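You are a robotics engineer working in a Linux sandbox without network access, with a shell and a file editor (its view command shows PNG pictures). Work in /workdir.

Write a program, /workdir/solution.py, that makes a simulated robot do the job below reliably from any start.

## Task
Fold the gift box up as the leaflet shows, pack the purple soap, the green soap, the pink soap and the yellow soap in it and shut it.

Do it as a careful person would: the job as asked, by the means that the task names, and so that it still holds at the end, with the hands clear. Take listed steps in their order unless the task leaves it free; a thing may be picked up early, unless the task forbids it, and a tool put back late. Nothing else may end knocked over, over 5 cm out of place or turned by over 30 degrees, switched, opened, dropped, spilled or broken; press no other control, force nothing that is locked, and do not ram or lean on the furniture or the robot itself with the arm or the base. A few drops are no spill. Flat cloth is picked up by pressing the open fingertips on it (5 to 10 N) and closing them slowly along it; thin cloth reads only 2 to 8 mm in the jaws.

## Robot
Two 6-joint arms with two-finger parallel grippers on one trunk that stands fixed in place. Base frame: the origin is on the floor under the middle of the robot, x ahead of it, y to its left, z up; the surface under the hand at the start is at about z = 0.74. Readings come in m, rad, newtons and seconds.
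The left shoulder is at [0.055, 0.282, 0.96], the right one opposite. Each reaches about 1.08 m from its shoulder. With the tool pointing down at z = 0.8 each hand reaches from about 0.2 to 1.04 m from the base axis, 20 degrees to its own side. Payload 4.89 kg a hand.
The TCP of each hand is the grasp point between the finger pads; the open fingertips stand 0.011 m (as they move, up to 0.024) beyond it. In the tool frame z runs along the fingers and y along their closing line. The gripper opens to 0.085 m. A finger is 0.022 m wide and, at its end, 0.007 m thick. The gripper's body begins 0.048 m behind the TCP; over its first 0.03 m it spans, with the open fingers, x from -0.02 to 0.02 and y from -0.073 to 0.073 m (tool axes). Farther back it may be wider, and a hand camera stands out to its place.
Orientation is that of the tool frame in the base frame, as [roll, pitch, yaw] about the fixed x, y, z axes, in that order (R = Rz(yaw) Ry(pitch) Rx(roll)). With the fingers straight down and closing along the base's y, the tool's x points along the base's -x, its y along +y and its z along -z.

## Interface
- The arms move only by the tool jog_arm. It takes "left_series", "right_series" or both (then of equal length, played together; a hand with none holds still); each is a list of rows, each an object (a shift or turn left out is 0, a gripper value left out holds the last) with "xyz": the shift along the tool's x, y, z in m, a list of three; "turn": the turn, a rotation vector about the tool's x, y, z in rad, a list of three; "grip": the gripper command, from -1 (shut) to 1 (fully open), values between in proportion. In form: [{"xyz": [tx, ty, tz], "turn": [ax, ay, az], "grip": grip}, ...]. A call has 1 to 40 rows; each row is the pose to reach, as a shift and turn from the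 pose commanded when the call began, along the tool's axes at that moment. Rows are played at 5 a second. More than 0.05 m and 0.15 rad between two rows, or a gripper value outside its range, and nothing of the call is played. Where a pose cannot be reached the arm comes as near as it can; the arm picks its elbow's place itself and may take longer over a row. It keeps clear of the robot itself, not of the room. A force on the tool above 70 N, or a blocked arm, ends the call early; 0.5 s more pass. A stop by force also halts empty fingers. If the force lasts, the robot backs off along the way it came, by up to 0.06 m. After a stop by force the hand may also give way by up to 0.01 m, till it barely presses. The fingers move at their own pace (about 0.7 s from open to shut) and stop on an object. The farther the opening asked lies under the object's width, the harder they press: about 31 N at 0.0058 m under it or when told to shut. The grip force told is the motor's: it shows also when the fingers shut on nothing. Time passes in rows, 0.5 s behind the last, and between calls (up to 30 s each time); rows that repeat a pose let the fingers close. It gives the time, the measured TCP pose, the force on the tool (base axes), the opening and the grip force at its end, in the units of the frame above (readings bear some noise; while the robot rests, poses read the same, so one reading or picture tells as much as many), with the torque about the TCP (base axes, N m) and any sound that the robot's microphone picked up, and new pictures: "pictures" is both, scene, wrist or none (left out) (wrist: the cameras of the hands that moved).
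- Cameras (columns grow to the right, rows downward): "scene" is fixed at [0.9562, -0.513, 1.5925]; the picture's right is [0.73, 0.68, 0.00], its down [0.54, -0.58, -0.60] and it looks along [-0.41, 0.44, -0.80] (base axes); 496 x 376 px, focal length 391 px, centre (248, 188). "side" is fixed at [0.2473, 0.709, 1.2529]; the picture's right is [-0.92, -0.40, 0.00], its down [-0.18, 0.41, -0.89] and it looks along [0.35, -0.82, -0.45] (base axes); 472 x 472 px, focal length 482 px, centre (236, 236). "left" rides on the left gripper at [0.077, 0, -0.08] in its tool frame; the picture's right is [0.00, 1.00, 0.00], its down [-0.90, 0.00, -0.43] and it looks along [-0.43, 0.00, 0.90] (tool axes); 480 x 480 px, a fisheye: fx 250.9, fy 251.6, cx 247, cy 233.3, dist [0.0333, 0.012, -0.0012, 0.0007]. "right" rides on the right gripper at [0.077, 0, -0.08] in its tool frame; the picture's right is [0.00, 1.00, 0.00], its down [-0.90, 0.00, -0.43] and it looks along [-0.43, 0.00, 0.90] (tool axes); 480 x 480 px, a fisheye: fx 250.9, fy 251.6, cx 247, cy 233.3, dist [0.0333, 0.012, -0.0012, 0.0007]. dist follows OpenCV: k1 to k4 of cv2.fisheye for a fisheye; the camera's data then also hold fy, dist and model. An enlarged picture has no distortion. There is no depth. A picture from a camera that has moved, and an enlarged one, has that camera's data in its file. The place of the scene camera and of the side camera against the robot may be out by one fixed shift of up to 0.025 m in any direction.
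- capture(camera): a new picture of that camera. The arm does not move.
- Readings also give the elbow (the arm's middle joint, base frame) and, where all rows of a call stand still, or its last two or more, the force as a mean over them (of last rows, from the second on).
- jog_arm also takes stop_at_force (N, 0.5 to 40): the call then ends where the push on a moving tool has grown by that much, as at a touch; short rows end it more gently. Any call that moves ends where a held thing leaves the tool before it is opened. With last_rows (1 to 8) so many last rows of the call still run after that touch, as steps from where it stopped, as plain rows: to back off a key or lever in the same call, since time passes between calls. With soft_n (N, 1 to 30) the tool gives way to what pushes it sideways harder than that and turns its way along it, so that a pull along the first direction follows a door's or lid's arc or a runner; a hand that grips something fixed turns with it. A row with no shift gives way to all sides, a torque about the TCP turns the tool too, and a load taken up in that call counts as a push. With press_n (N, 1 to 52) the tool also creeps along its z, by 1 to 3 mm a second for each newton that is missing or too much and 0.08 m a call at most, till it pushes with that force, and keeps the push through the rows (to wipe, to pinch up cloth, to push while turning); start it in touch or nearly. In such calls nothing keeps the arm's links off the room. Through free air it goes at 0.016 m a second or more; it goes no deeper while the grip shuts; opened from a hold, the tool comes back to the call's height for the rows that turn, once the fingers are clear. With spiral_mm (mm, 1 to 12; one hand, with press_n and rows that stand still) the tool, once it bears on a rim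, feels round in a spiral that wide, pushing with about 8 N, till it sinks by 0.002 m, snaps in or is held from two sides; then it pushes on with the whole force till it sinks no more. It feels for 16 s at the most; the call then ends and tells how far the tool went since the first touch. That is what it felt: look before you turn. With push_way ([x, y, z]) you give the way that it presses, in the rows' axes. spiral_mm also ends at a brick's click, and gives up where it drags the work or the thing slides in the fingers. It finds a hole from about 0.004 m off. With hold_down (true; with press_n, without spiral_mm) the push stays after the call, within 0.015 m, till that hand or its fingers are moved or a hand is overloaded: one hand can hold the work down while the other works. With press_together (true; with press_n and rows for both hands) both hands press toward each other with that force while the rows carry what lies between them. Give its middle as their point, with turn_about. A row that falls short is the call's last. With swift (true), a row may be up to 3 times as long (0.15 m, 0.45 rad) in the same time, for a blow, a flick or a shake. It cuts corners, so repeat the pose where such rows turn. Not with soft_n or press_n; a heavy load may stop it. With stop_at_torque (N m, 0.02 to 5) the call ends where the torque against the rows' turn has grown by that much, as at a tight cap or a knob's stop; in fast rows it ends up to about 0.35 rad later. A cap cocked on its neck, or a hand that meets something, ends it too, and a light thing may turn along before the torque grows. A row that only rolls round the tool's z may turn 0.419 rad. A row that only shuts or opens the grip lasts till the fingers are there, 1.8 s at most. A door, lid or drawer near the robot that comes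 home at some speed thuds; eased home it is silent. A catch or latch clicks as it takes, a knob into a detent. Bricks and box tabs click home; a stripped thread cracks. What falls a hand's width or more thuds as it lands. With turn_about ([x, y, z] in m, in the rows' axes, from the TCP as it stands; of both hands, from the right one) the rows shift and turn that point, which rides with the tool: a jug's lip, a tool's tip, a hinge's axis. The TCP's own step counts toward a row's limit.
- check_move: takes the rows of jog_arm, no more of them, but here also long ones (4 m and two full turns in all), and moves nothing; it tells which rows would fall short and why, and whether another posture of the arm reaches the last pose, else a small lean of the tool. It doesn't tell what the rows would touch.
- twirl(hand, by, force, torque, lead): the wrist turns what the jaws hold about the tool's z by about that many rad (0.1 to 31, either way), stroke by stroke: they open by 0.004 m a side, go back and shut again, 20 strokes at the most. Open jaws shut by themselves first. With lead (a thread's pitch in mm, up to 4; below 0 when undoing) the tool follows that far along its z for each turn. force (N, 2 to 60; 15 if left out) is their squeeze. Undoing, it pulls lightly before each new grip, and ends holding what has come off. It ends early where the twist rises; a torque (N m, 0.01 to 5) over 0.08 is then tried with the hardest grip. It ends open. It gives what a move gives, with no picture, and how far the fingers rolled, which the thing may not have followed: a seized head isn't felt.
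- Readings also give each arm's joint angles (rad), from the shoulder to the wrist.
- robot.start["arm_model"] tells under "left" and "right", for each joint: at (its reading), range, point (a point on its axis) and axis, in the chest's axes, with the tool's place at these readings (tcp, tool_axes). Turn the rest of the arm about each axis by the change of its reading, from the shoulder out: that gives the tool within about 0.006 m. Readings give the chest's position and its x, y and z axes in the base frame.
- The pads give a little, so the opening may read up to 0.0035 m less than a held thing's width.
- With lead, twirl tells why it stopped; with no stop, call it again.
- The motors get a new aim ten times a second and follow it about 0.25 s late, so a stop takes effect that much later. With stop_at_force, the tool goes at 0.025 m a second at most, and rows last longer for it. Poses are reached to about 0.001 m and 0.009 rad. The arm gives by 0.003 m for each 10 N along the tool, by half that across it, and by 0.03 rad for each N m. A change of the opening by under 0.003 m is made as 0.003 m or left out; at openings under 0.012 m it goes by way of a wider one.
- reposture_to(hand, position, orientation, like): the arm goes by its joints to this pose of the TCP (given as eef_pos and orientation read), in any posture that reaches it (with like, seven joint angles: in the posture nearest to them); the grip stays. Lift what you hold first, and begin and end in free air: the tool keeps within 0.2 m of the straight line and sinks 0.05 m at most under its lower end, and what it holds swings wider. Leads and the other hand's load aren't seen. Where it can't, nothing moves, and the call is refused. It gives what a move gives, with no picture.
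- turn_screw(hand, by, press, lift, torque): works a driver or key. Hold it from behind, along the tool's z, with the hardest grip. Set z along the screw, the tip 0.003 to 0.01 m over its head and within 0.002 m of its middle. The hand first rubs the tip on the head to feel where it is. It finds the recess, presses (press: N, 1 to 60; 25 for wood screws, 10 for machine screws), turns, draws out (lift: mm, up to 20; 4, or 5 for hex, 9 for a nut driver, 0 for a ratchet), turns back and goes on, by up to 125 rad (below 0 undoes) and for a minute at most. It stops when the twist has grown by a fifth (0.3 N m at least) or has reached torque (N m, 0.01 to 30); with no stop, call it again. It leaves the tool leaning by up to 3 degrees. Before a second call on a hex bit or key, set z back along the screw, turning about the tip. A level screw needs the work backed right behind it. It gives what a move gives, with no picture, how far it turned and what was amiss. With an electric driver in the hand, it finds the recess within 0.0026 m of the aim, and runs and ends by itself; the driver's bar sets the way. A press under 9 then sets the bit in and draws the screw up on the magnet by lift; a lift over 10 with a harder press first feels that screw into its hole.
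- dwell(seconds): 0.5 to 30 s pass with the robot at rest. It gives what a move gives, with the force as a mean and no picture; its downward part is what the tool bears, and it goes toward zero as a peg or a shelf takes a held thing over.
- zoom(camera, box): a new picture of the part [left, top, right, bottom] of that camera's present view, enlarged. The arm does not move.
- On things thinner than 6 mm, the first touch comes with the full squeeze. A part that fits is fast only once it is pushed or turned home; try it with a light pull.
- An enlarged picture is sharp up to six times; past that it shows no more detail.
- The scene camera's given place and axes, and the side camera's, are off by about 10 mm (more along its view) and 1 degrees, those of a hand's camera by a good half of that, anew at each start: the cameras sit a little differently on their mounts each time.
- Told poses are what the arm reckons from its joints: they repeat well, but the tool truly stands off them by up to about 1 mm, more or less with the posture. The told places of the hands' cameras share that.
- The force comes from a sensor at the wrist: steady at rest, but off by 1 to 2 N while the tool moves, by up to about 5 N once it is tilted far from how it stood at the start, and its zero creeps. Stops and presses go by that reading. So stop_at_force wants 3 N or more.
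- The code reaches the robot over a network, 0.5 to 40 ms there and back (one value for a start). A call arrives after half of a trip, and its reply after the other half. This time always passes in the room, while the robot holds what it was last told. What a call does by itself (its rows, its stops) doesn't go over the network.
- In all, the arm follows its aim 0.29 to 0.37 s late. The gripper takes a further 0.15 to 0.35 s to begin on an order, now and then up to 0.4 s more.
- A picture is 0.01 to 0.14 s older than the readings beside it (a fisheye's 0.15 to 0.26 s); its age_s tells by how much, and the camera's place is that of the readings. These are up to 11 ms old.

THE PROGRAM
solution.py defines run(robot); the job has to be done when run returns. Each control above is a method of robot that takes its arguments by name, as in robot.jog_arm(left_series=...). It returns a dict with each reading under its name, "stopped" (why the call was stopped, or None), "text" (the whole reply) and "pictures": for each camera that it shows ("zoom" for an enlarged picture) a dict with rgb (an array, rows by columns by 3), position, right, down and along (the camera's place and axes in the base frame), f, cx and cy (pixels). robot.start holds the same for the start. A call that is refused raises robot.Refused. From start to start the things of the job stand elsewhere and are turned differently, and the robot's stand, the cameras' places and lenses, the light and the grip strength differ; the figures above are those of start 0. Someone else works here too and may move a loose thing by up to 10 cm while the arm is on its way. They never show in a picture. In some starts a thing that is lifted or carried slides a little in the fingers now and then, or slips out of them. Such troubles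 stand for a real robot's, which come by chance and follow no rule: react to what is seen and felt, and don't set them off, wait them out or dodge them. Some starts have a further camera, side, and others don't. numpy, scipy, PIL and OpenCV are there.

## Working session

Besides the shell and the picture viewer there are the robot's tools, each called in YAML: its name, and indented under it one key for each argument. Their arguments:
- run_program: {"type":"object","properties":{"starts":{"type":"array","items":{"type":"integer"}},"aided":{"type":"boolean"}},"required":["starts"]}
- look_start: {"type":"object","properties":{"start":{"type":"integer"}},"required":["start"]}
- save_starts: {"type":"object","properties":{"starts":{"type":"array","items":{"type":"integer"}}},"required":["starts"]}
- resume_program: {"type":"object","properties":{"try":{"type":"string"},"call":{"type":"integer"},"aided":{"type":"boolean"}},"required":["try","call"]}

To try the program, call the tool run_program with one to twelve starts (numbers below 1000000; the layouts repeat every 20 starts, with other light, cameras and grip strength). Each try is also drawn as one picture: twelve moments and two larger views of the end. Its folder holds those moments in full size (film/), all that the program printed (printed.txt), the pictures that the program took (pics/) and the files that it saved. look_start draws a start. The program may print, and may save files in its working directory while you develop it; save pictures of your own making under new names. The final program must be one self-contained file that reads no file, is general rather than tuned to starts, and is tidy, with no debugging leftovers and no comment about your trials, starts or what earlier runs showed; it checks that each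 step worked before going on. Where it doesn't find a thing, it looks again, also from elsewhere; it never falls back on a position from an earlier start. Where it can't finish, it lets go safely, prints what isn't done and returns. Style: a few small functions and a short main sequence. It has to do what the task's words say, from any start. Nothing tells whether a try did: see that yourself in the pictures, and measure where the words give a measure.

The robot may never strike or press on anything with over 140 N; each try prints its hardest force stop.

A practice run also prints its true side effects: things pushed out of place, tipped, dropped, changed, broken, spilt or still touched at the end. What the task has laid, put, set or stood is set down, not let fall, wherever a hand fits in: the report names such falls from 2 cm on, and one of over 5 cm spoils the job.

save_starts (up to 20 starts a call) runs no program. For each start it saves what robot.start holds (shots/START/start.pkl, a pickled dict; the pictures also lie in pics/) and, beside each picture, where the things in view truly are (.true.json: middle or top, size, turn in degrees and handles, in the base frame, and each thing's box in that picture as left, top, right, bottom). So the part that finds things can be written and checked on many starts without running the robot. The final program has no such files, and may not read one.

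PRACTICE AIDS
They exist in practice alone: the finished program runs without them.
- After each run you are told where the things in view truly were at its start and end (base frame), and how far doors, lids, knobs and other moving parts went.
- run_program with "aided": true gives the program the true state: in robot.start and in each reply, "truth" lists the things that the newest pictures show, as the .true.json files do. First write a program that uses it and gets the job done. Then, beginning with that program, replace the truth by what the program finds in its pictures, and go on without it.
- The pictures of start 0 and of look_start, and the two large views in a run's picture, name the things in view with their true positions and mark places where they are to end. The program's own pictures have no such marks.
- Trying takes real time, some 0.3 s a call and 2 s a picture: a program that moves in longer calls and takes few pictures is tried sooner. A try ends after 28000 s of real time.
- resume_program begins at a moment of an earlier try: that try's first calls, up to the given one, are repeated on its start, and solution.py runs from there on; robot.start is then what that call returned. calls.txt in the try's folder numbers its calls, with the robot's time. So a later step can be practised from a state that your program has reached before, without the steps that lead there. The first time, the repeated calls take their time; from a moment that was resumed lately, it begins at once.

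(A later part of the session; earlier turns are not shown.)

```bash
cd /workdir; cat dev/motion.py
```

```text
from contextlib import suppress

import numpy as np
import cv2
from scipy.optimize import least_squares
from scipy.spatial.transform import Rotation as Rot

TABLE = 0.74
TIP = 24.0
U, V, UP = np.eye(3)
HANDS = {'left': 1, 'right': -1}


class Failed(Exception):
    """A step that could not be done."""


class Slipped(Failed):
    """What was between the fingers has left them."""


def vec(*values):
    return np.array(values, float)


def sind(angle):
    return np.sin(np.radians(angle))


def cosd(angle):
    return np.cos(np.radians(angle))


def tool_axes(z, x):
    z = z / np.linalg.norm(z)
    x = x - z * (x @ z)
    x = x / np.linalg.norm(x)
    return Rot.from_matrix(np.stack([x, np.cross(z, x), z], 1))


def grip_for(opening):
    return float(np.clip(opening / 42.5 - 1, -1, 1))


class Frame:
    """Millimetres on the table: u across the box (toward the robot), v toward the lid, z up."""

    def __init__(self, x, y, heading):
        self.put(x, y, heading)

    def put(self, x, y, heading):
        v = vec(cosd(heading), sind(heading), 0)
        u = np.cross(v, UP)
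        self.heading = heading
        self.origin = vec(x, y, TABLE)
        self.axes = np.stack([u if u[0] <= 0 else -u, v, UP], 1)

    @property
    def front(self):
        """The hand at the front wall's end."""
        return 'left' if self.heading < 0 else 'right'

    @property
    def back(self):
        """The hand at the lid's end."""
        return 'right' if self.heading < 0 else 'left'

    def other(self, hand):
        return self.front if hand == self.back else self.back

    def side(self, hand):
        """The way to this hand's end."""
        return V if hand == self.back else -V

    def world(self, points):
        return self.origin + np.asarray(points, float) @ self.axes.T / 1000

    def local(self, points):
        return (points - self.origin) @ self.axes * 1000

    def pose(self, tip, camera, lean=(0, 0, 0), opening=None):
        """The hand with its shut fingertips at tip, its camera toward camera, leaning by lean (degrees)."""
        lean = np.asarray(lean, float)
        angle = np.linalg.norm(lean)
        back = UP * cosd(angle) + lean * sind(angle) / max(angle, 1e-9)
        rot = tool_axes(-self.axes @ back, self.axes @ camera)
        return self.world(tip) - rot.apply([0, 0, TIP / 1000]), rot, opening


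class Arms:
    """Moves the hands through poses given in the base frame and keeps the newest readings."""

    def __init__(self, robot):
        self.robot = robot
        self.now = dict(robot.start)
        self.mounts = {hand: np.zeros(6) for hand in HANDS}
        self.table_hues = {}
        self.clicks = 0

    def call(self, name, **arguments):
        reply = getattr(self.robot, name)(**arguments)
        self.now.update(reply)
        self.clicks += sum(line.count('click') for line in reply['text'].splitlines() if line.startswith('heard'))
        return reply

    def look(self, *hands):
        """New views from these hands, once they have come to rest."""
        self.wait(0.5)
        views = [View(self.call('capture', camera=hand)['pictures'][hand], self.mounts[hand], self.table_hues.get(hand))
                 for hand in hands]
        for hand, view in zip(hands, views):
            self.table_hues.setdefault(hand, view.table)
        return views

    def pose(self, hand):
        return vec(*self.now[hand + '_eef_pos']), Rot.from_euler('xyz', self.now[hand + '_orientation'])

    def tip(self, hand):
        position, rot = self.pose(hand)
        return position + rot.apply([0, 0, TIP / 1000])

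    def force(self, hand):
        return vec(*self.now[hand + '_contact_force'])

    def gap(self, hand):
        return 1000 * self.now[hand + '_finger_gap']

    def rows(self, paths, step):
        last = {hand: self.pose(hand) for hand in paths}
        rows = {hand: [] for hand in paths}
        for i in range(max(map(len, paths.values()))):
            goal = {hand: path[min(i, len(path) - 1)] for hand, path in paths.items()}
            turn = {hand: (last[hand][1].inv() * goal[hand][1]).as_rotvec() for hand in paths}
            count = 1 + int(max(max(np.linalg.norm(goal[hand][0] - last[hand][0]) * 1000 / step,
                                    np.linalg.norm(turn[hand]) / 0.14) for hand in paths))
            for hand, (position, rot) in last.items():
                rows[hand] += [(position + (goal[hand][0] - position) * k, rot * Rot.from_rotvec(turn[hand] * k),
                                goal[hand][2]) for k in np.arange(1, count + 1) / count]
            last = {hand: pose[:2] for hand, pose in goal.items()}
        return rows

    def move(self, paths, step=40, **options):
        """Plays a list of poses for each hand, step mm a row at most; tells whether a touch ended it."""
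        rows = self.rows(paths, step)
        base = {hand: self.pose(hand) for hand in paths}
        while any(rows.values()):
            count = min(40, *(next((i for i, row in enumerate(rows[hand]) if (base[hand][1].inv() * row[1]).magnitude() > 2.6),
                                   len(rows[hand])) for hand in rows))
            series = {}
            for hand, (origin, axes) in base.items():
                series[hand + '_series'] = [
                    dict(xyz=axes.inv().apply(position - origin).tolist(), turn=(axes.inv() * rot).as_rotvec().tolist(),
                         **({} if opening is None else {'grip': grip_for(opening)}))
                    for position, rot, opening in rows[hand][:count]]
            stopped = self.call('jog_arm', **series, **options)['stopped']
            if stopped and 'left the tool' in stopped:
                raise Slipped(stopped)
            if stopped and 'stop_at_force' in options:
                return True
            if stopped:
                raise Failed(stopped)
            base = {hand: rows[hand][count - 1][:2] for hand in rows}
            rows = {hand: rows[hand][count:] for hand in rows}
        return False

    def go(self, hand, *poses, **options):
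        return self.move({hand: poses}, **options)

    def insist(self, hand, pose, **options):
        """Goes to a pose and stays a moment, also if card snaps through between the fingers on the way."""
        for _ in range(3):
            with suppress(Slipped):
                return self.go(hand, pose, pose, pose, **options)

    def shift(self, hand, *offsets, opening=None, **options):
        position, rot = self.pose(hand)
        return self.go(hand, *[(position + offset / 1000, rot, opening) for offset in offsets], **options)

    def press(self, hand, way, newtons, rows, **options):
        way = self.pose(hand)[1].inv().apply(way).tolist()
        self.call('jog_arm', **{hand + '_series': [{}] * rows}, press_n=newtons, push_way=way, **options)

    def grip(self, hand, opening):
        self.call('jog_arm', **{hand + '_series': [{'grip': grip_for(opening)}]})

    def wait(self, seconds):
        while seconds >= 0.5:
            self.call('dwell', seconds=float(min(seconds, 30)))
            seconds -= 30
```

```bash
cd /workdir; cat dev/sight.py
```

```text
# Hues against the table's, as log(red / green) and log(blue / green). Shade deepens a hue and bright light pales it.
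HUES = [('table', 0, 0), ('glare', 0.09, 0.13), ('white', 0.2, 0.13), ('card', 0.24, -0.01), ('card', 0.3, -0.1),
        ('card', 0.47, -0.3), ('purple', 0.31, 0.45), ('green', 0.06, -0.2), ('pink', 0.39, 0.23),
        ('yellow', 0.26, -0.4), ('yellow', 0.38, -0.75)]
CELL = 0.004
MAP = np.stack(np.meshgrid(np.arange(0.1, 1.1, CELL), np.arange(-0.75, 0.75, CELL), [TABLE], indexing='ij'), -1)[:, :, 0]


class View:
    """A hand camera's picture, sorted into materials, with the correction of the camera's mount."""

    def __init__(self, picture, mount, table=None):
        self.picture, self.mount = picture, mount
        rgb = cv2.GaussianBlur(picture['rgb'].astype(np.float32), (0, 0), 0.7)
        hue = np.log((rgb[..., ::2] + 8) / (rgb[..., 1:2] + 8))
        lit = rgb.max(2) > 45
        if table is None:
            table = np.median(hue[lit & (hue[..., 0] < np.percentile(hue[lit, 0], 25))], 0)
        for _ in range(3):
            near = lit & (np.linalg.norm(hue - table, axis=2) < 0.1)
            table = np.median(hue[near], 0) if near.sum() > 3000 else table
        self.table, self.light = table, (rgb / 255) ** 2.2
        nearest = np.argmin([np.linalg.norm(hue - table - known[1:], axis=2) for known in HUES], 0)
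        names = np.where(lit, np.array([known[0] for known in HUES])[nearest], '')
        brightness = rgb[..., 1] / np.median(rgb[near, 1])
        shade = (names == 'green') & (brightness < 0.7)
        names[(names == 'yellow') & (brightness < 0.7)] = 'card'
        names[shade] = ''
        fingers = names[int(picture['cy']) + 15:, int(picture['cx']) - 30:int(picture['cx']) + 30]
        fingers[fingers == 'table'] = ''
        self.masks = {name: np.float32(names == name) for name, *_ in HUES}
        self.masks['backdrop'] = self.masks['table'] + shade + self.masks['glare'] * (brightness > 0.9)

    def place(self):
        axes = np.stack([self.picture[key] for key in ('right', 'down', 'along')], 1)
        return self.picture['position'] + axes @ self.mount[:3] / 1000, axes @ Rot.from_rotvec(np.radians(self.mount[3:])).as_matrix()

    def bend(self, angle):
        return angle * np.polyval([*self.picture['dist'][::-1], 1], angle ** 2)

    def project(self, points):
        position, axes = self.place()
        x, y, z = np.moveaxis((points - position) @ axes, -1, 0)
        radius = np.hypot(x, y) + 1e-9
        scale = self.bend(np.arctan2(radius, z)) / radius
        lens = self.picture
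        return np.stack([lens['cx'] + lens['f'] * scale * x, lens['cy'] + lens['fy'] * scale * y], -1)

    def cast(self, pixels, height):
        """Where the rays of these pixels meet the level plane at this height."""
        position, axes = self.place()
        lens, angles = self.picture, np.linspace(0, 1.5, 300)
        flat = (pixels - (lens['cx'], lens['cy'])) / (lens['f'], lens['fy'])
        radius = np.linalg.norm(flat, axis=1, keepdims=True) + 1e-9
        angle = np.interp(radius, self.bend(angles), angles)
        rays = np.hstack([flat / radius * np.sin(angle), np.cos(angle)]) @ axes.T
        return position + rays * (height - position[2]) / np.minimum(rays[:, 2:], -0.01)

    def plan(self, name, height=0):
        """The material's mask, laid out on the map."""
        return sample(self.masks[name], self.project(MAP + UP * height))


def sample(image, pixels):
    return cv2.remap(image, pixels.astype(np.float32), None, cv2.INTER_LINEAR)


def mirrored(*corners):
    return [*corners, *[(-u, v) for u, v in corners[::-1]]]


def panels():
    """Each panel of the blank: its parent, a point on its crease, the way it points and its outline."""
    table = {'floor': (None, (0, 79.5), -V, mirrored((86, -79.5), (86, 79.5))),
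             'front': ('floor', (0, -79.5), -V, mirrored((86.5, -131.6), (86.5, -79.5))),
             'top': ('front', (0, -131.6), -V, mirrored((83.5, -136.4), (83.5, -131.6))),
             'inner': ('top', (0, -136.4), -V, mirrored((30, -186.1), (31, -188), (63, -188), (64, -186.1), (80.7, -186.1), (83.5, -136.4))),
             'back': ('floor', (0, 79.5), V, mirrored((86, 79.5), (86, 131.7))),
             'lid': ('back', (0, 131.7), V, mirrored((82.5, 131.7), (82.5, 283.6))),
             'flap': ('lid', (0, 283.6), V, mirrored((77.5, 283.6), (66, 327.5)))}
    wing = (82.5, 136), (91, 138.3), (100, 144), (109, 154), (118, 168), (127, 186), (127, 261), (82.5, 278)
    for s in (-1, 1):
        table['wing', s] = 'lid', (82.5 * s, 0), U * s, [(u * s, v) for u, v in wing]
        table['side', s] = 'floor', (86 * s, 0), U * s, [(86 * s, -77), (138 * s, -77), (138 * s, 77), (86 * s, 77)]
        for t, tip in ((-1, 136.2), (1, 134.5)):
            ear = (88, 77), (136.5, 77), (136.5, tip - 19), (126.5, tip), (88, tip)
            table['ear', s, t] = ('side', s), (0, 77 * t), V * t, [(u * s, v * t) for u, v in ear]
    return table


def along_outline(corners):
    return np.vstack([np.linspace(vec(*a, 0.8), vec(*b, 0.8), 1 + int(np.hypot(*np.subtract(a, b)) / 5), endpoint=False)
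                      for a, b in zip(corners, corners[1:] + corners[:1])])


PANELS = panels()
OUTLINES = {name: along_outline(panel[3]) for name, panel in PANELS.items()}


def painted(outlines, shape, scale=1):
    image = np.zeros((shape[0] * scale, shape[1] * scale), np.uint8)
    for outline in outlines:
        cv2.fillPoly(image, [np.int32(np.round(((outline + 0.5) * scale - 0.5) * 16))], 1, shift=4)
    return image


def find_edges(view, outlines, reach):
    """Pairs the points on the model's silhouette with the card's edge against the table in the picture."""
    drawn = [view.project(outline) for outline in outlines]
    pixels = np.vstack(drawn)
    normals = np.vstack([np.roll(line, -1, 0) - np.roll(line, 1, 0) for line in drawn])[:, ::-1] * (1, -1)
    normals /= np.linalg.norm(normals, axis=1, keepdims=True) + 1e-9
    def across(image, steps, scale=1):
        return sample(image, (pixels[:, None] + normals[:, None] * steps[:, None] + 0.5) * scale - 0.5)
    inside = across(painted(drawn, view.light.shape[:2], 4), vec(-2, -0.5, 0.5, 2), 4) @ vec(1, 1, -1, -1)
    normals *= np.sign(inside)[:, None]
    steps = np.arange(-reach - 3, reach + 3.1, 0.5)
    card, backdrop, light = (across(image, steps) for image in (view.masks['card'], view.masks['backdrop'], view.light))
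    parted = card[:, :-12] + card[:, 2:-10] + backdrop[:, 10:-2] + backdrop[:, 12:] > 3.5
    contrast = parted * np.linalg.norm(light[:, 4:-8] - light[:, 8:-4], axis=2)
    best = (contrast * (1 - np.abs(steps[6:-6]) / (3 * reach))).argmax(1)
    window = np.take_along_axis(light, (best[:, None] + np.arange(13))[..., None], 1)
    window = window - window[:, -1:]
    share = (window * window[:, :1]).sum(2) / ((window[:, :1] ** 2).sum(2) + 1e-9)
    offset = steps[best] + (np.clip(share, 0, 1).sum(1) - 0.5) * 0.5
    found = np.flatnonzero((np.abs(inside) == 2) & parted.any(1))
    return found, normals[found], (pixels + normals * offset[:, None])[found]


class Box(Frame):
    """What is known of the box: its pose, the angles of its creases, and whether it is rocked back onto its lid."""

    def __init__(self, x, y, heading):
        super().__init__(x, y, heading)
        self.folds = dict.fromkeys(PANELS, 0.0)
        self.rocked = False

    def outlines(self):
        """The panels' outlines in the base frame, for both faces of the card."""
        placed, outlines = {None: (np.eye(3), np.zeros(3))}, []
        angles = {**self.folds, 'floor': self.folds['back'] * self.rocked}
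        for name, (parent, crease, out, _) in PANELS.items():
            turn = Rot.from_rotvec(np.cross(out, UP) * np.radians(angles[name])).as_matrix()
            pivot = vec(*crease, 0.8)
            axes, origin = placed[parent]
            axes, origin = placed[name] = axes @ turn, origin + axes @ (pivot - turn @ pivot)
            outlines += [self.world((OUTLINES[name] + face * UP) @ axes.T + origin) for face in (-0.8, 0.8)]
        return outlines

    def search(self, views):
        """Takes the place on the whole table that suits the silhouette best."""
        evidence = np.clip(sum(view.plan('card') - view.plan('table') for view in views), -1, 1)
        shadow = [views[0].cast(views[0].project(line), TABLE) - self.origin for line in self.outlines()]
        places = []
        for turn in range(-180, 180, 3):
            spin = Rot.from_rotvec(UP * np.radians(turn))
            shape = painted([spin.apply(line)[:, 1::-1] / CELL + 100 for line in shadow], (201, 201))
            template = 2.0 * shape - cv2.dilate(shape, np.ones((13, 13)))
            score = cv2.filter2D(evidence, -1, template, borderType=cv2.BORDER_CONSTANT)
            places.append((score.max(), *peak(score)[:2], (self.heading + turn + 180) % 360 - 180))
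        self.put(*max(places)[1:])

    def covered(self, views, weights):
        """The pixels of each material within the silhouette, weighted and summed."""
        shapes = [painted([view.project(line) for line in self.outlines()], view.light.shape[:2]) for view in views]
        return sum(weight * (shape * view.masks[name]).sum() for view, shape in zip(views, shapes) for name, weight in weights.items())

    def scan(self, views, name):
        """Takes the angle of one crease that suits the silhouette best; of equally good ones, the nearest."""
        expected = self.folds[name]
        def merit(angle):
            self.folds[name] = angle
            return self.covered(views, {'card': 1, 'backdrop': -1}) - abs(angle - expected)
        self.folds[name] = max(range(0, 125, 5), key=merit)

    def fit(self, views, free=(), mounts=()):
        """Refines the pose, the free creases and the given camera mounts on the card's edges."""
        start = np.hstack([self.origin[:2] * 1000, self.heading, [self.folds[name] for name in free], *mounts])
        spread = np.hstack([[20] * 3, [10] * len(free), *[[5, 5, 10, 0.6, 0.6, 0.6]] * len(mounts)])

        def outlines(values):
            self.put(*values[:2] / 1000, values[2])
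            self.folds.update(zip(free, values[3:]))
            for mount, correction in zip(mounts, values[3 + len(free):].reshape(-1, 6)):
                mount[:] = correction
            return self.outlines()

        def misses(values):
            points = np.vstack(outlines(values))
            return np.hstack([((view.project(points[found]) - pixels) * normals).sum(1)
                              for view, (found, normals, pixels) in zip(views, edges)] + [(values - start) / spread])

        values = start
        for reach in (14, 7, 4, 3):
            edges = [find_edges(view, outlines(values), reach) for view in views]
            values = least_squares(misses, values, loss='cauchy', f_scale=reach / 5, x_scale=spread, ftol=1e-4).x
        return misses(values)[:-len(values)]

    def elbow_room(self, place, way, width):
        """How far fingers that close along this way, on a thing of this width, keep from the walls."""
        u, v, _ = np.abs(self.local(place + np.outer((-1, 0, 1), way) * (width / 2 + 37) / 1000)).T
        outside = np.maximum(u - 86, v - 80)
        return min(outside * np.sign(outside[1])) if self.folds['top'] else np.inf


def peak(score):
    return MAP.reshape(-1, 3)[score.argmax()]


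def spot_soap(views, colour):
    """Roughly where this soap lies, or None. Each view counts most for what lies under its camera."""
    def steepness(view):
        rays = view.place()[0] - MAP
        return rays[..., 2] / np.linalg.norm(rays, axis=2)
    votes = sum(cv2.GaussianBlur(view.plan(colour, 0.018) * steepness(view) ** 3, (0, 0), 7) for view in views)
    return peak(votes) if votes.max() > 0.025 else None


def fit_soap(view, colour):
    """The soap's middle on the table, the way its length points and its width, or None if it isn't seen whole."""
    spot = spot_soap([view], colour)
    if spot is None:
        return None
    patches = cv2.connectedComponents(cv2.morphologyEx(np.uint8(view.masks[colour]), cv2.MORPH_OPEN, np.ones((5, 5))))[1]
    points = view.cast(np.argwhere(patches)[:, ::-1], TABLE + 0.02) - spot
    near = np.linalg.norm(points, axis=1) < 0.065
    labels = patches[patches > 0][near]
    sizes = np.bincount(labels)[labels]
    ways = np.array([(cosd(angle), sind(angle), 0) for angle in range(0, 360, 15)]).T * 1000
    seen = (points[near][sizes > 0.15 * sizes.max(initial=0)] @ ways).max(0, initial=0)

    def misses(values, width, height):
        soap = Frame(*spot[:2] + values[:2] / 1000, values[2])
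        top, foot = (((view.cast(view.project(soap.world([(u, v, z) for u in (-width / 2, width / 2) for v in (-30, 30)])),
                                 TABLE + 0.02) - spot) @ ways).max(0) for z in (height, 0))
        return seen - np.clip(seen, top, np.maximum(top, foot))

    best, width = min(((least_squares(misses, vec(0, 0, angle), args=size), size[0])
                       for size in ((41, 20), (19, 42)) for angle in (0, 60, 120)), key=lambda found: found[0].cost)
    STAT['soap'] = np.sqrt(np.mean(best.fun ** 2))
    if np.abs(best.fun).max() > 6:
        return None
    return spot + vec(*best.x[:2], 0) / 1000, vec(cosd(best.x[2]), sind(best.x[2]), 0), width + 1
STAT = {}
```

```bash
cd /workdir; cat dev/job.py
```

```text
# Finding things

SLOTS = {'purple': vec(31, -34, 0), 'green': vec(-31, -34, 0), 'pink': vec(31, 36, 0), 'yellow': vec(-31, 36, 0)}
SOAPS = list(SLOTS)
SIDES = ('side', -1), ('side', 1)
EARS = ('ear', 1, 1), ('ear', -1, 1), ('ear', -1, -1), ('ear', 1, -1)
WINGS = ('wing', 1), ('wing', -1)
HOMEWARD = vec(-1, 0, 0)


def hover(place, camera, height, opening=None):
    """The hand upright with its grasp point so many millimetres over a place on the table."""
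    return vec(*place[:2], TABLE + height / 1000), tool_axes(-UP, camera), opening


def rise(arms, hand, height):
    missing = height - 1000 * (arms.tip(hand)[2] - TABLE)
    if missing > 1:
        arms.shift(hand, UP * missing)


def survey(arms):
    """Views of the whole table from high up, with the cameras turned three ways."""
    views = []
    for hand in HANDS:
        rise(arms, hand, 300)
    for x, camera, height in ((0.72, vec(0, 1, 0), 320), (0.58, HOMEWARD, 340), (0.62, vec(0, -1, 0), 280)):
        arms.move({hand: [hover((x, 0.22 * s), camera * (1, s, 1), height, 0)] for hand, s in HANDS.items()})
        views += arms.look(*HANDS)
    arms.move({hand: [hover((0.58, 0.25 * s), HOMEWARD, 300)] for hand, s in HANDS.items()})
    return views


def skim(arms, home):
    """Views from low over the work place."""
    views = []
    for height, turned, lean in ((200, 0, 0), (70, 0, 0), (70, 1, 25)):
        arms.move({hand: [home.pose(V * 50 + side * 150 + UP * height, side if turned else U, side * lean, 0)]
                   for hand, side in ((home.front, -V), (home.back, V))})
        views += arms.look(*HANDS) if height < 100 else []
    return views


def locate(box, views, free=(), mounts=()):
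    """Brings the box's pose and the free creases up to date, provided that the views bear them out."""
    pose, folds = (*box.origin[:2], box.heading), dict(box.folds)
    for name in free:
        box.scan(views, name)
    misses = box.fit(views, free, mounts)
    STAT['fit'] = len(misses), np.median(np.abs(misses)) if len(misses) else 9, box.covered(views, {'table': 1})
    if len(misses) > 70 and np.median(np.abs(misses)) < 1.3 and box.covered(views, {'table': 1}) < 1500 * len(views):
        return True
    box.put(*pose)
    box.folds = folds
    return False


def inspect(arms, box, hand, *free, reach=130, height=120, lean=20):
    """Looks at the box from this hand's end; where it isn't as expected, from higher up, and then all over the table."""
    side = box.side(hand)
    rise(arms, hand, height - 20)
    for lift in (0, 110):
        arms.go(hand, box.pose(side * reach + UP * (height + lift), side, side * lean, 0))
        views = arms.look(hand)
        if locate(box, views, free):
            return
    pose = *box.origin[:2], box.heading
    box.search(views)
    if not locate(box, views, free):
        box.put(*pose)
        raise Failed('the box is not seen in the shape it should have')


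def work_place(box, bare):
    """Where the blank is folded: along the table's near edge, its lid to the side it already points to."""
    edge = np.median(MAP[bare[:, 50:-50].argmax(0), 0, 0])
    side = np.sign(box.heading)
    return Frame(edge + 0.178, -0.03 * side, 90 * side)


def find_things(arms):
    """The blank, its work place, the soaps and a map of the bare table. The blank's outline also trues up the cameras."""
    for mount in arms.mounts.values():
        mount[:] = 0
    views = survey(arms)
    box = Box(0.6, 0, -90)
    box.search(views[2:4])
    soaps = {colour: spot_soap(views, colour) for colour in SOAPS}
    bare = sum(view.plan('table') for view in views) > 0.5
    home = work_place(box, bare)
    if any(place is None for place in soaps.values()) or not locate(box, views + skim(arms, home), mounts=arms.mounts.values()):
        raise Failed('the blank and the four soaps are not all in sight')
    return box, home, soaps, bare


# Soaps

def travel(arms, home, hand, place, camera, height, opening=None):
    """Takes the hand to a place; long ways lead along the lane over the work place, clear of the leaflet."""
    rise(arms, hand, height - TIP)
    here, lane = arms.pose(hand)[0], home.origin[0]
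    via = [(min(lane, here[0]), here[1]), (min(lane, place[0]), place[1])] if abs(place[1] - here[1]) > 0.12 else []
    arms.go(hand, *[hover(point, camera, height, opening) for point in via + [place]])


def pick(arms, box, hand, colour, place):
    """Grips the soap across its width, or its length where a wall is in the way; tells how much is held, or None."""
    way = HOMEWARD
    for _ in range(5):
        arms.go(hand, hover(place, way, 95, 62))
        soap = fit_soap(*arms.look(hand), colour)
        if soap is None:
            return None
        middle, along, width = soap
        across = np.cross(UP, along)
        if box.elbow_room(middle, across, width) < min(-6, box.elbow_room(middle, along, 62)):
            along, width = across, 62
        centred = np.linalg.norm(middle - place) < 0.01 and abs(along @ way) > 0.97
        place, way = middle, along * np.sign(along @ (way + HOMEWARD))
        if centred:
            arms.go(hand, hover(place, way, 70, width + 16))
            if not arms.go(hand, hover(place, way, 28.5), stop_at_force=6):
                arms.grip(hand, 0)
                if abs(arms.gap(hand) - width) < 5:
                    return width
            arms.grip(hand, width + 16)
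    return None


def set_down(arms, hand, place, camera, width):
    arms.go(hand, hover(place, camera, 88))
    arms.go(hand, hover(place, camera, 24), stop_at_force=4)
    arms.grip(hand, width + 7)


def find_again(arms, hand, colour):
    """Where the soap lies now: looked for under the hand, from higher up, and then all over the table."""
    rise(arms, hand, 90)
    soap = fit_soap(*arms.look(hand), colour)
    if soap:
        return soap[0]
    rise(arms, hand, 240)
    place = spot_soap(arms.look(hand), colour)
    if place is None:
        place = spot_soap(survey(arms), colour)
    if place is None:
        raise Failed(f'the {colour} soap is not in sight')
    return place


def steps_between(box, home, share=1.0):
    return [Frame(*(box.origin + (home.origin - box.origin) * k)[:2], box.heading + (home.heading - box.heading) * k)
            for k in np.linspace(0, share, 12)]


def clear_work_place(arms, box, home, soaps, bare):
    """Sets aside the soaps that lie where the blank or the fingers will pass."""
    def cell(point):
        return tuple(np.round((point[:2] - MAP[0, 0, :2]) / CELL).astype(int))
    corners = [(u, v, 0) for u, v in mirrored((162, -212), (162, 360))]
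    passed = painted([(frame.world(corners) - MAP[0, 0])[:, 1::-1] / CELL for frame in steps_between(box, home)], bare.shape)
    apart = cv2.distanceTransform(1 - passed, cv2.DIST_L2, 5) * CELL
    room = cv2.distanceTransform(cv2.morphologyEx(np.uint8(bare), cv2.MORPH_CLOSE, np.ones((3, 3))), cv2.DIST_L2, 5) * CELL
    for colour in SOAPS:
        for attempt in range(6):
            if apart[cell(soaps[colour])] > 0.04:
                break
            free = (apart > 0.06) & (room > 0.06) & (MAP[..., 0] < home.origin[0] + 0.12) & (np.abs(MAP[..., 1]) < 0.6)
            for other in set(SOAPS) - {colour}:
                free &= np.linalg.norm(MAP - soaps[other], axis=2) > 0.1
            if attempt == 5 or not free.any():
                raise Failed(f'the {colour} soap cannot be set aside')
            spot = peak(np.where(free, -np.linalg.norm(MAP - soaps[colour], axis=2), -9))
            hand = 'left' if spot[1] > 0 else 'right'
            with suppress(Slipped):
                travel(arms, home, hand, soaps[colour], HOMEWARD, 95, 62)
                if width := pick(arms, box, hand, colour, soaps[colour]):
                    travel(arms, home, hand, spot, HOMEWARD, 70)
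                    set_down(arms, hand, spot, HOMEWARD, width)
            soaps[colour] = find_again(arms, hand, colour)


def square_up(arms, box, home):
    """Slides the blank to the work place under two fingertips, which slip on it a little."""
    sides = {home.front: -V, home.back: V}
    for _ in range(10):
        arms.move({hand: [home.pose(V * 70 + side * 190 + UP * 170, side, side * 10, 0)] for hand, side in sides.items()})
        views = arms.look(*sides)
        box.search(views)
        if not locate(box, views):
            continue
        if np.all(np.abs(home.local(box.origin)) < (8, 20, 1)) and abs(box.heading - home.heading) < 2.5:
            return
        borne = [v for v in range(-100, 261, 10) if -140 < home.local(box.world(V * v))[0] < 145 or abs(v - 60) < 100]

        def pose(hand, frame, z):
            point = home.local(frame.world(vec(0, borne[-1 if hand == home.back else 0], z)))
            return home.pose(point, sides[hand], sides[hand] * 15, 0)
        arms.move({hand: [pose(hand, box, 100), pose(hand, box, 14)] for hand in sides})
        for hand in sides:
            arms.go(hand, pose(hand, box, -4), stop_at_force=5)
        way = steps_between(box, home, 1 if abs(box.heading - home.heading) > 15 else 1.2)
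        arms.move({hand: [pose(hand, frame, box.local(arms.tip(hand))[2]) for frame in way] for hand in sides}, step=10, press_n=8)
        arms.move({hand: [pose(hand, way[-1], 60)] for hand in sides})
    raise Failed('the blank does not slide to the work place')


# Folding

def ray(angle):
    """The direction this far up from the way to the lid."""
    return vec(0, cosd(angle), sind(angle))


def corner_at(box, point, side, roll=20):
    """The hand leaning to its side, with the lowest corner of its fingertips at point."""
    return box.pose(point + 11 * (UP * sind(roll) - side * cosd(roll)), side, side * roll, 0)


def open_at(box, point, camera, lean, opening):
    """The hand with the middle between its fingertips at point; opened fingers are shorter."""
    position, rot, _ = box.pose(point, camera, lean)
    shorter = 0.89 * (54.8 - np.sqrt(55 ** 2 - (opening / 2 - 5) ** 2))
    return position + rot.apply([0, 0, shorter / 1000]), rot, opening


def stand_by(arms, box, hand, reach=250):
    side = box.side(hand)
    rise(arms, hand, 110)
    arms.go(hand, box.pose(side * reach + UP * max(130, box.local(arms.tip(hand))[2]), side, side * 20, 0))


def hold_down(arms, box, hand, u, v, lean):
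    """Presses the card to the table with the shut fingertips, the hand leaning to its own end."""
    side = box.side(hand)
    def at(z):
        return box.pose(vec(u, v, z) + side * max(z, 0) / 3, side, side * lean, 0)
    rise(arms, hand, 110)
    arms.go(hand, at(130), at(70))
    if not arms.go(hand, at(0), at(-4), stop_at_force=5) or box.local(arms.tip(hand))[2] > 20:
        raise Failed('the table was not felt under the card')
    arms.press(hand, -UP, 25, 6, hold_down=True)
    st(arms, box, hand, 'hold')


def pin(arms, box, holder, u, v, lean, *free, reach=130):
    """One hand holds the card down; the other looks whether that is at the right spot."""
    worker = box.other(holder)
    stand_by(arms, box, worker, reach + 90)
    hold_down(arms, box, holder, u, v, lean)
    inspect(arms, box, worker, *free, reach=reach)
    if np.hypot(*(box.local(arms.tip(holder))[:2] - (u, v))) > 15:
        raise Failed('the box has moved')


def lift_edge(arms, box, hand, hinge, out, length, side):
    """Presses the back of a finger against the edge of a flat panel and drags it up by friction."""
    start = hinge + out * (length + 10)
    arms.go(hand, corner_at(box, start + UP * 100, side), corner_at(box, start + UP * 6, side))
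    arms.go(hand, corner_at(box, start - UP * 5, side), step=2, stop_at_force=3)
    way, push = -box.axes @ out, 7.5
    for _ in range(4):
        arms.shift(hand, way * push, way * push, way * push, step=2)
        force = -arms.force(hand) @ way
        if force > 5:
            break
        push = min(4, (8 - force) * 0.6)
    st(arms, box, hand, 'edge')
    def arc(angle):
        radius = length - min(1, angle / 15)
        return box.axes @ (out * (radius * cosd(angle) - length) + UP * radius * sind(angle))
    arms.shift(hand, *[arc(angle) for angle in np.linspace(0, 64, 16)[1:]], step=8)
    arms.go(hand, corner_at(box, hinge + out * (length + 20) + UP * length * sind(64), side))


def finger_at(angle, length):
    """Where the shut fingertips stand (reach from the crease, height) to bear on a panel at this angle."""
    if angle <= 90:
        return length * cosd(angle) + 13.3, max(2, length * sind(angle) - 19)
    radius = length - 14
    corner = (12.5, 7) if angle < 132 else (6.3, 0)
    return radius * cosd(angle) + 0.8 * sind(angle) + corner[0], 0.8 + radius * sind(angle) - 0.8 * cosd(angle) - corner[1]


def fold_over(arms, box, hand, hinge, out, length, side, start, top, seconds):
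    """Sweeps a raised panel over to the top angle, holds it there and lets it spring back; false if its edge caught."""
    def at(reach, z):
        return corner_at(box, hinge + out * reach + UP * z, side)
    sweep = [at(*finger_at(angle, length)) for angle in np.linspace(start, top, 2 + int((top - start) / 8))]
    arms.go(hand, at(length + 20, 100), at(length + 20, finger_at(start, length)[1]))
    if arms.go(hand, *sweep, step=12, stop_at_force=16):
        st(arms, box, hand, 'CAUGHT')
        arms.shift(hand, box.axes @ (out * 10 + UP * 10), box.axes @ (out * 30 + UP * 60))
        return False
    st(arms, box, hand, 'over %.0f' % top)
    arms.wait(seconds)
    arms.go(hand, *[at(*finger_at(angle, length)) for angle in np.linspace(top, 90, 5)], at(45, length - 10), at(45, 95), step=15)
    return True


def fold_panel(arms, box, hand, name, length, along, least, top, seconds, reach):
    """Folds a flat panel until it rests at the least angle or more; card springs back by a third."""
    _, crease, out, _ = PANELS[name]
    hinge, side = vec(*crease, 0) + along, V if out[0] else U
    for _ in range(7):
        angle = box.folds[name]
        if angle >= least:
            return
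        if angle < 13:
            lift_edge(arms, box, hand, hinge, out, length, side)
        elif fold_over(arms, box, hand, hinge, out, length, side, max(18, angle - 10), top, seconds):
            top = min(top + 6, 170)
        inspect(arms, box, hand, name, reach=reach)
    raise Failed(f'the {name} panel does not stay up')


def fold_sides(arms, box):
    pin(arms, box, box.front, 0, -15, 30, *SIDES)
    for side in SIDES:
        fold_panel(arms, box, box.back, side, 52, V * 25, 76, 145, 15, 130)


def pinch_side(arms, box, hand, s):
    """Takes a side wall from above, which keeps it upright and the box in place."""
    side = box.side(hand)
    def at(u, z):
        return box.pose(vec(u * s, 0, z) + side * 35, side, side * 30, 45)
    rise(arms, hand, 100)
    arms.go(hand, at(90, 110), at(90, 70))
    if not arms.go(hand, at(90, 25), at(86, 25), stop_at_force=10):
        arms.grip(hand, 0)
    st(arms, box, hand, 'pinch')
    if not 0.8 < arms.gap(hand) < 5:
        inspect(arms, box, hand, ('side', s))
        raise Failed('the side wall was missed')


def fold_ear(arms, box, hand, s, t):
    """Sweeps an ear round its upright crease, well past square."""
    hinge = vec(86 * s, 77 * t, 14)
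    def at(angle, z=0):
        along, normal = vec(-s * sind(angle), t * cosd(angle), 0), vec(s * cosd(angle), t * sind(angle), 0)
        half = max(11 * abs(normal[1]) + 6.3 * abs(normal[0]), 7 * abs(normal[1]) + 12.5 * abs(normal[0]))
        return box.pose(hinge + 38 * along + (half + 0.8) * normal + UP * z, V * t, opening=0)
    arms.go(hand, at(-35, 90), at(-35))
    arms.go(hand, *[at(angle) for angle in np.linspace(-20, 150, 16)], step=12)
    st(arms, box, hand, 'ear')
    arms.wait(5)
    arms.go(hand, *[at(angle) for angle in np.linspace(150, 60, 8)], at(60, 90), step=20)


def fold_ears(arms, box):
    for _, s, t in [ear for ear in EARS if box.folds[ear] < 68]:
        holder, worker = (box.front, box.back)[::t]
        stand_by(arms, box, worker, 160)
        pinch_side(arms, box, holder, s)
        inspect(arms, box, worker, ('side', s))
        fold_ear(arms, box, worker, s, t)
        arms.grip(holder, 40)
        rise(arms, holder, 100)
        box.folds.update({('side', s): 85, ('ear', s, t): 88})
    stand_by(arms, box, box.back)
    inspect(arms, box, box.front, *SIDES, *EARS, reach=-60, height=110, lean=0)
    if any(box.folds[ear] < 68 for ear in EARS):
        raise Failed('an ear does not stay folded in')


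def raise_front_wall(arms, box):
    """Takes the raised inner wall between the fingers and swings the front wall up with it."""
    hand = box.front
    def holding(wall, inner, depth, opening):
        top = vec(0, -79.5, 0.8) + 52.1 * ray(180 - wall) + 4.8 * ray(180 - (wall + inner) / 2)
        return box.pose(top + depth * ray(180 - inner), U, V * (inner - 90), opening)
    slope = box.folds['inner'] + 6
    arms.go(hand, holding(0, slope, 110, 45), holding(0, slope, 27, 45))
    arms.grip(hand, 0)
    st(arms, box, hand, 'pinch')
    arms.go(hand, *[holding(70 * k, slope + (115 - slope) * k, 27, 0) for k in np.linspace(0, 1, 10)], step=10)
    st(arms, box, hand, 'raised')
    arms.grip(hand, 45)
    arms.go(hand, holding(60, 105, 75, 45))
    box.folds['front'] = 32
    inspect(arms, box, hand, 'front', 'inner', reach=150, height=135)
    if box.folds['front'] < 18:
        raise Failed('the front wall does not come up')


def roll_inner_wall(arms, box):
    """One finger sweeps the front wall upright and backs it while the other rolls the inner wall down inside."""
    def astride(v, z, tilt, opening):
        return open_at(box, vec(0, v, z) + ray(tilt) * opening / 2, U, -V * tilt, opening)
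    arms.go(box.front, astride(-195, 120, 38, 40), astride(-195, 38, 38, 40))
    box.folds.update(front=52, top=35, inner=72)
    for stage in ((-100, 38, 38, 40), (-83.5, 35, 38, 40), (-83.5, 33, 27, 35), (-83, 31, 14, 26), (-82, 29, 5, 17), (-82, 25, 0, 12)):
        if arms.insist(box.front, astride(*stage), step=8, stop_at_force=25):
            raise Failed('the inner wall does not roll in')


def click_tabs(arms, box):
    """Pinches the double wall while the other hand presses on its top; rocking the pinch lets the tabs slide down."""
    def pinch(lean, opening):
        return open_at(box, vec(35, -77, 25), U, U * lean, opening)
    def top(z):
        return box.pose(vec(-50, -77, z), V, -U * 5, 0)
    arms.insist(box.front, pinch(25, 12), step=8)
    rise(arms, box.back, 110)
    arms.go(box.back, top(110), top(68))
    for newtons in range(28, 40, 2):
        arms.grip(box.front, 0)
        st(arms, box, box.front, 'pinch')
        if arms.gap(box.front) > 10 or not arms.go(box.back, top(48), step=3, stop_at_force=5):
            break
        arms.press(box.back, -UP, newtons, 8, hold_down=True)
        st(arms, box, box.back, 'press %d' % newtons)
        for lean, opening in ((36, 0), (20, 0), (25, 13)):
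            arms.insist(box.front, pinch(lean, opening))
        arms.go(box.back, top(64))
        if arms.clicks:
            break
    stand_by(arms, box, box.back)
    arms.grip(box.front, 35)


def fold_front(arms, box):
    if not arms.clicks:
        pin(arms, box, box.back, 0, 25, 30, 'front', 'inner')
        if box.folds['front'] < 18:
            fold_panel(arms, box, box.front, 'inner', 49.7, -V * 2, 48, 120, 1, 130)
            raise_front_wall(arms, box)
        roll_inner_wall(arms, box)
        click_tabs(arms, box)
    if not arms.clicks:
        raise Failed('the tabs of the front wall do not click home')
    box.folds.update(dict.fromkeys(['front', 'top', 'inner', *SIDES, *EARS], 90))
    inspect(arms, box, box.front, 'front', reach=-20, height=130, lean=0)
    if box.folds['front'] < 80:
        arms.clicks = 0
        box.folds.update(top=35, inner=72)
        raise Failed('the front wall does not stay up')
    box.folds['front'] = 90


def behind_lid(box, wall, lid, reach):
    """The hand leaning far back, its fingertips on the outside of the lid, this far from the lid's crease."""
    normal = ray(wall + lid - 90)
    point = vec(0, 79.5, 0.8) + 52.2 * ray(wall) + reach * ray(wall + lid)
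    return box.pose(point + (0.8 + 11 * abs(normal @ ray(-45))) * normal, V, V * 45, 0)


def swing_up_lid(arms, box):
    """Slips the fingertips under the raised flap and pushes the lid and the back wall upright."""
    def low(v, z):
        return corner_at(box, vec(0, v, z), V, 40)
    arms.go(box.back, low(370, 190), low(370, 20))
    arms.go(box.back, low(365, 3), low(326, 3), behind_lid(box, 12, 0, 158),
            *[behind_lid(box, wall, 0, max(100, 150 - wall)) for wall in np.linspace(24, 90, 8)], step=15)
    st(arms, box, box.back, 'upright')


def raise_back_wall(arms, box):
    """Creases the back wall; the lid's weight brings it most of the way down again."""
    pin(arms, box, box.front, -35, -10, 28, 'flap', reach=290)
    fold_panel(arms, box, box.back, 'flap', 44, 0, 35, 74, 0.5, 290)
    swing_up_lid(arms, box)
    arms.go(box.back, behind_lid(box, 90, 0, 20), step=20)
    arms.wait(3)
    arms.go(box.back, *[behind_lid(box, wall, 0, 110) for wall in np.linspace(90, 20, 6)],
            box.pose(vec(0, 370, 70), V, V * 40), step=25)
    stand_by(arms, box, box.back, 380)
    box.folds['back'] = 32
    inspect(arms, box, box.front, 'back', reach=60, height=150)
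    if box.folds['back'] < 12:
        raise Failed('the back wall does not come up')


def fold_lid_panels(arms, box):
    """Folds the wings and the flap with the lid held on the table, then sets the box on its floor again."""
    box.rocked, box.folds['back'] = True, 26
    pin(arms, box, box.front, 0, 160, 20, 'back', *WINGS, reach=290)
    for wing in WINGS:
        fold_panel(arms, box, box.back, wing, 44.5, V * 228, 87, 159, 10, 290)
    fold_panel(arms, box, box.back, 'flap', 44, 0, 49, 104, 0.5, 290)
    stand_by(arms, box, box.back, 380)
    hold_down(arms, box, box.front, 0, 30, 20)
    box.rocked = False
    inspect(arms, box, box.front, 'back', reach=60, height=150)


# Packing and shutting

def pack_soap(arms, box, colour, place, slot):
    """One try to set a soap in its slot; tells which hand was used and whether it got that far."""
    hand, height = (box.back, 215) if box.local(place)[1] > 100 else (box.front, 115)
    camera, aside = box.axes @ box.side(hand), box.world(-V * 170)
    rise(arms, box.other(hand), 230)
    stand_by(arms, box, box.other(hand), 380)
    with suppress(Slipped):
        travel(arms, box, hand, place, HOMEWARD, height, 62)
        width = pick(arms, box, hand, colour, place)
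        if width and width < 50:
            travel(arms, box, hand, box.world(box.side(hand) * 35), camera, height)
            inspect(arms, box, hand, reach=35, height=100, lean=0)
            set_down(arms, hand, box.world(slot), box.axes @ box.side(hand), width)
            return hand, True
        if width:
            travel(arms, box, hand, aside, HOMEWARD, height)
            set_down(arms, hand, aside, HOMEWARD, width)
    return hand, False


def pack(arms, box, soaps):
    """Packs the soaps that are still out. One that fell into the box is taken up again, if it can be."""
    for colour in list(soaps):
        for attempt in range(8):
            hand, placed = pack_soap(arms, box, colour, soaps[colour], SLOTS[colour])
            soaps[colour] = find_again(arms, hand, colour)
            log('packed', colour, placed, box.local(soaps[colour]), angles())
            if np.all(np.abs(box.local(soaps[colour])[:2]) < (64, 58)) and (placed or attempt > 3):
                del soaps[colour]
                break
        else:
            raise Failed(f'the {colour} soap is not in the box')


def close_lid(arms, box):
    """The back hand swings the lid over and then backs the box, while the front hand tucks in the flap."""
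    front, back = box.front, box.back
    def on_flap(lid, flap, reach=24):
        point = vec(0, 79.5, 53) + 151.9 * ray(90 + lid) + reach * ray(90 + lid + flap) + 0.8 * ray(lid + flap)
        return box.pose(point - 11 * ray(22), -V, -V * 22, 0)
    def backstop(v, z):
        return corner_at(box, vec(0, v + 19, z - 11), V, 30)
    arms.go(front, box.pose(vec(0, -170, 170), -V, -V * 22, 0))
    swing_up_lid(arms, box)
    arms.go(back, *[behind_lid(box, 90, lid, 100) for lid in np.linspace(0, 62, 6)], step=15)
    arms.go(front, on_flap(62, 0, 50), *[on_flap(62, flap) for flap in (20, 45, 72)], step=10)
    arms.go(back, box.pose(vec(0, 40, 150), V, V * 40, 0), backstop(115, 110), backstop(110, 42), step=25)
    arms.go(back, backstop(80.5, 42), step=6)
    arms.go(front, *[on_flap(*stage) for stage in ((63, 90), (64, 105), (68, 105), (72, 105), (75, 105), (78, 104))], step=4)
    arms.shift(front, box.axes @ vec(0, -20, 3), box.axes @ vec(0, -20, 60), step=8)
    arms.go(front, box.pose(vec(0, -55, 115), -V, -V * 10, 0))
    if not arms.go(front, box.pose(vec(0, -55, 56.5), -V, -V * 10, 0), stop_at_force=10):
        arms.wait(10)
    st(arms, box, front, 'top')
    arms.shift(front, UP * 100, step=10)
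    arms.shift(back, box.axes @ vec(0, 25, 0), box.axes @ vec(0, 25, 100), step=10)


def shut(arms, box):
    rise(arms, box.back, 230)
    stand_by(arms, box, box.back, 380)
    inspect(arms, box, box.front, 'back', 'lid', reach=60, height=150)
    if box.folds['lid'] < 84:
        close_lid(arms, box)
    stand_by(arms, box, box.front, 280)
    arms.wait(5)
    box.folds.update(back=88, lid=90, flap=88)
    inspect(arms, box, box.back, 'lid')
    if box.folds['lid'] < 84:
        box.folds.update(lid=60, flap=55)
        raise Failed('the lid does not stay shut')


# The job

def let_go(arms):
    """Puts down a soap that is still held, frees any card and lifts both hands clear."""
    for hand in HANDS:
        with suppress(Failed, arms.robot.Refused):
            if arms.gap(hand) > 17 and arms.now[hand + '_grasp_force'] > 10:
                arms.shift(hand, UP * 1000 * (TABLE - arms.tip(hand)[2]), stop_at_force=4)
        with suppress(Failed, arms.robot.Refused):
            arms.grip(hand, max(35, arms.gap(hand) + 12))
            rise(arms, hand, 230)


def persevere(arms, step, *things):
    """Does a step; after a mishap the hands let go and it is taken up again from what is then seen."""
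    for tries_left in (3, 2, 1, 0):
        try:
            return step(arms, *things)
        except (Failed, arms.robot.Refused) as trouble:
            log('TROUBLE', trouble); shot(arms, 'trouble', 'scene', 'left', 'right')
            let_go(arms)
            if not tries_left:
                raise Failed(f'{step.__name__.replace("_", " ")}: {trouble}')
```

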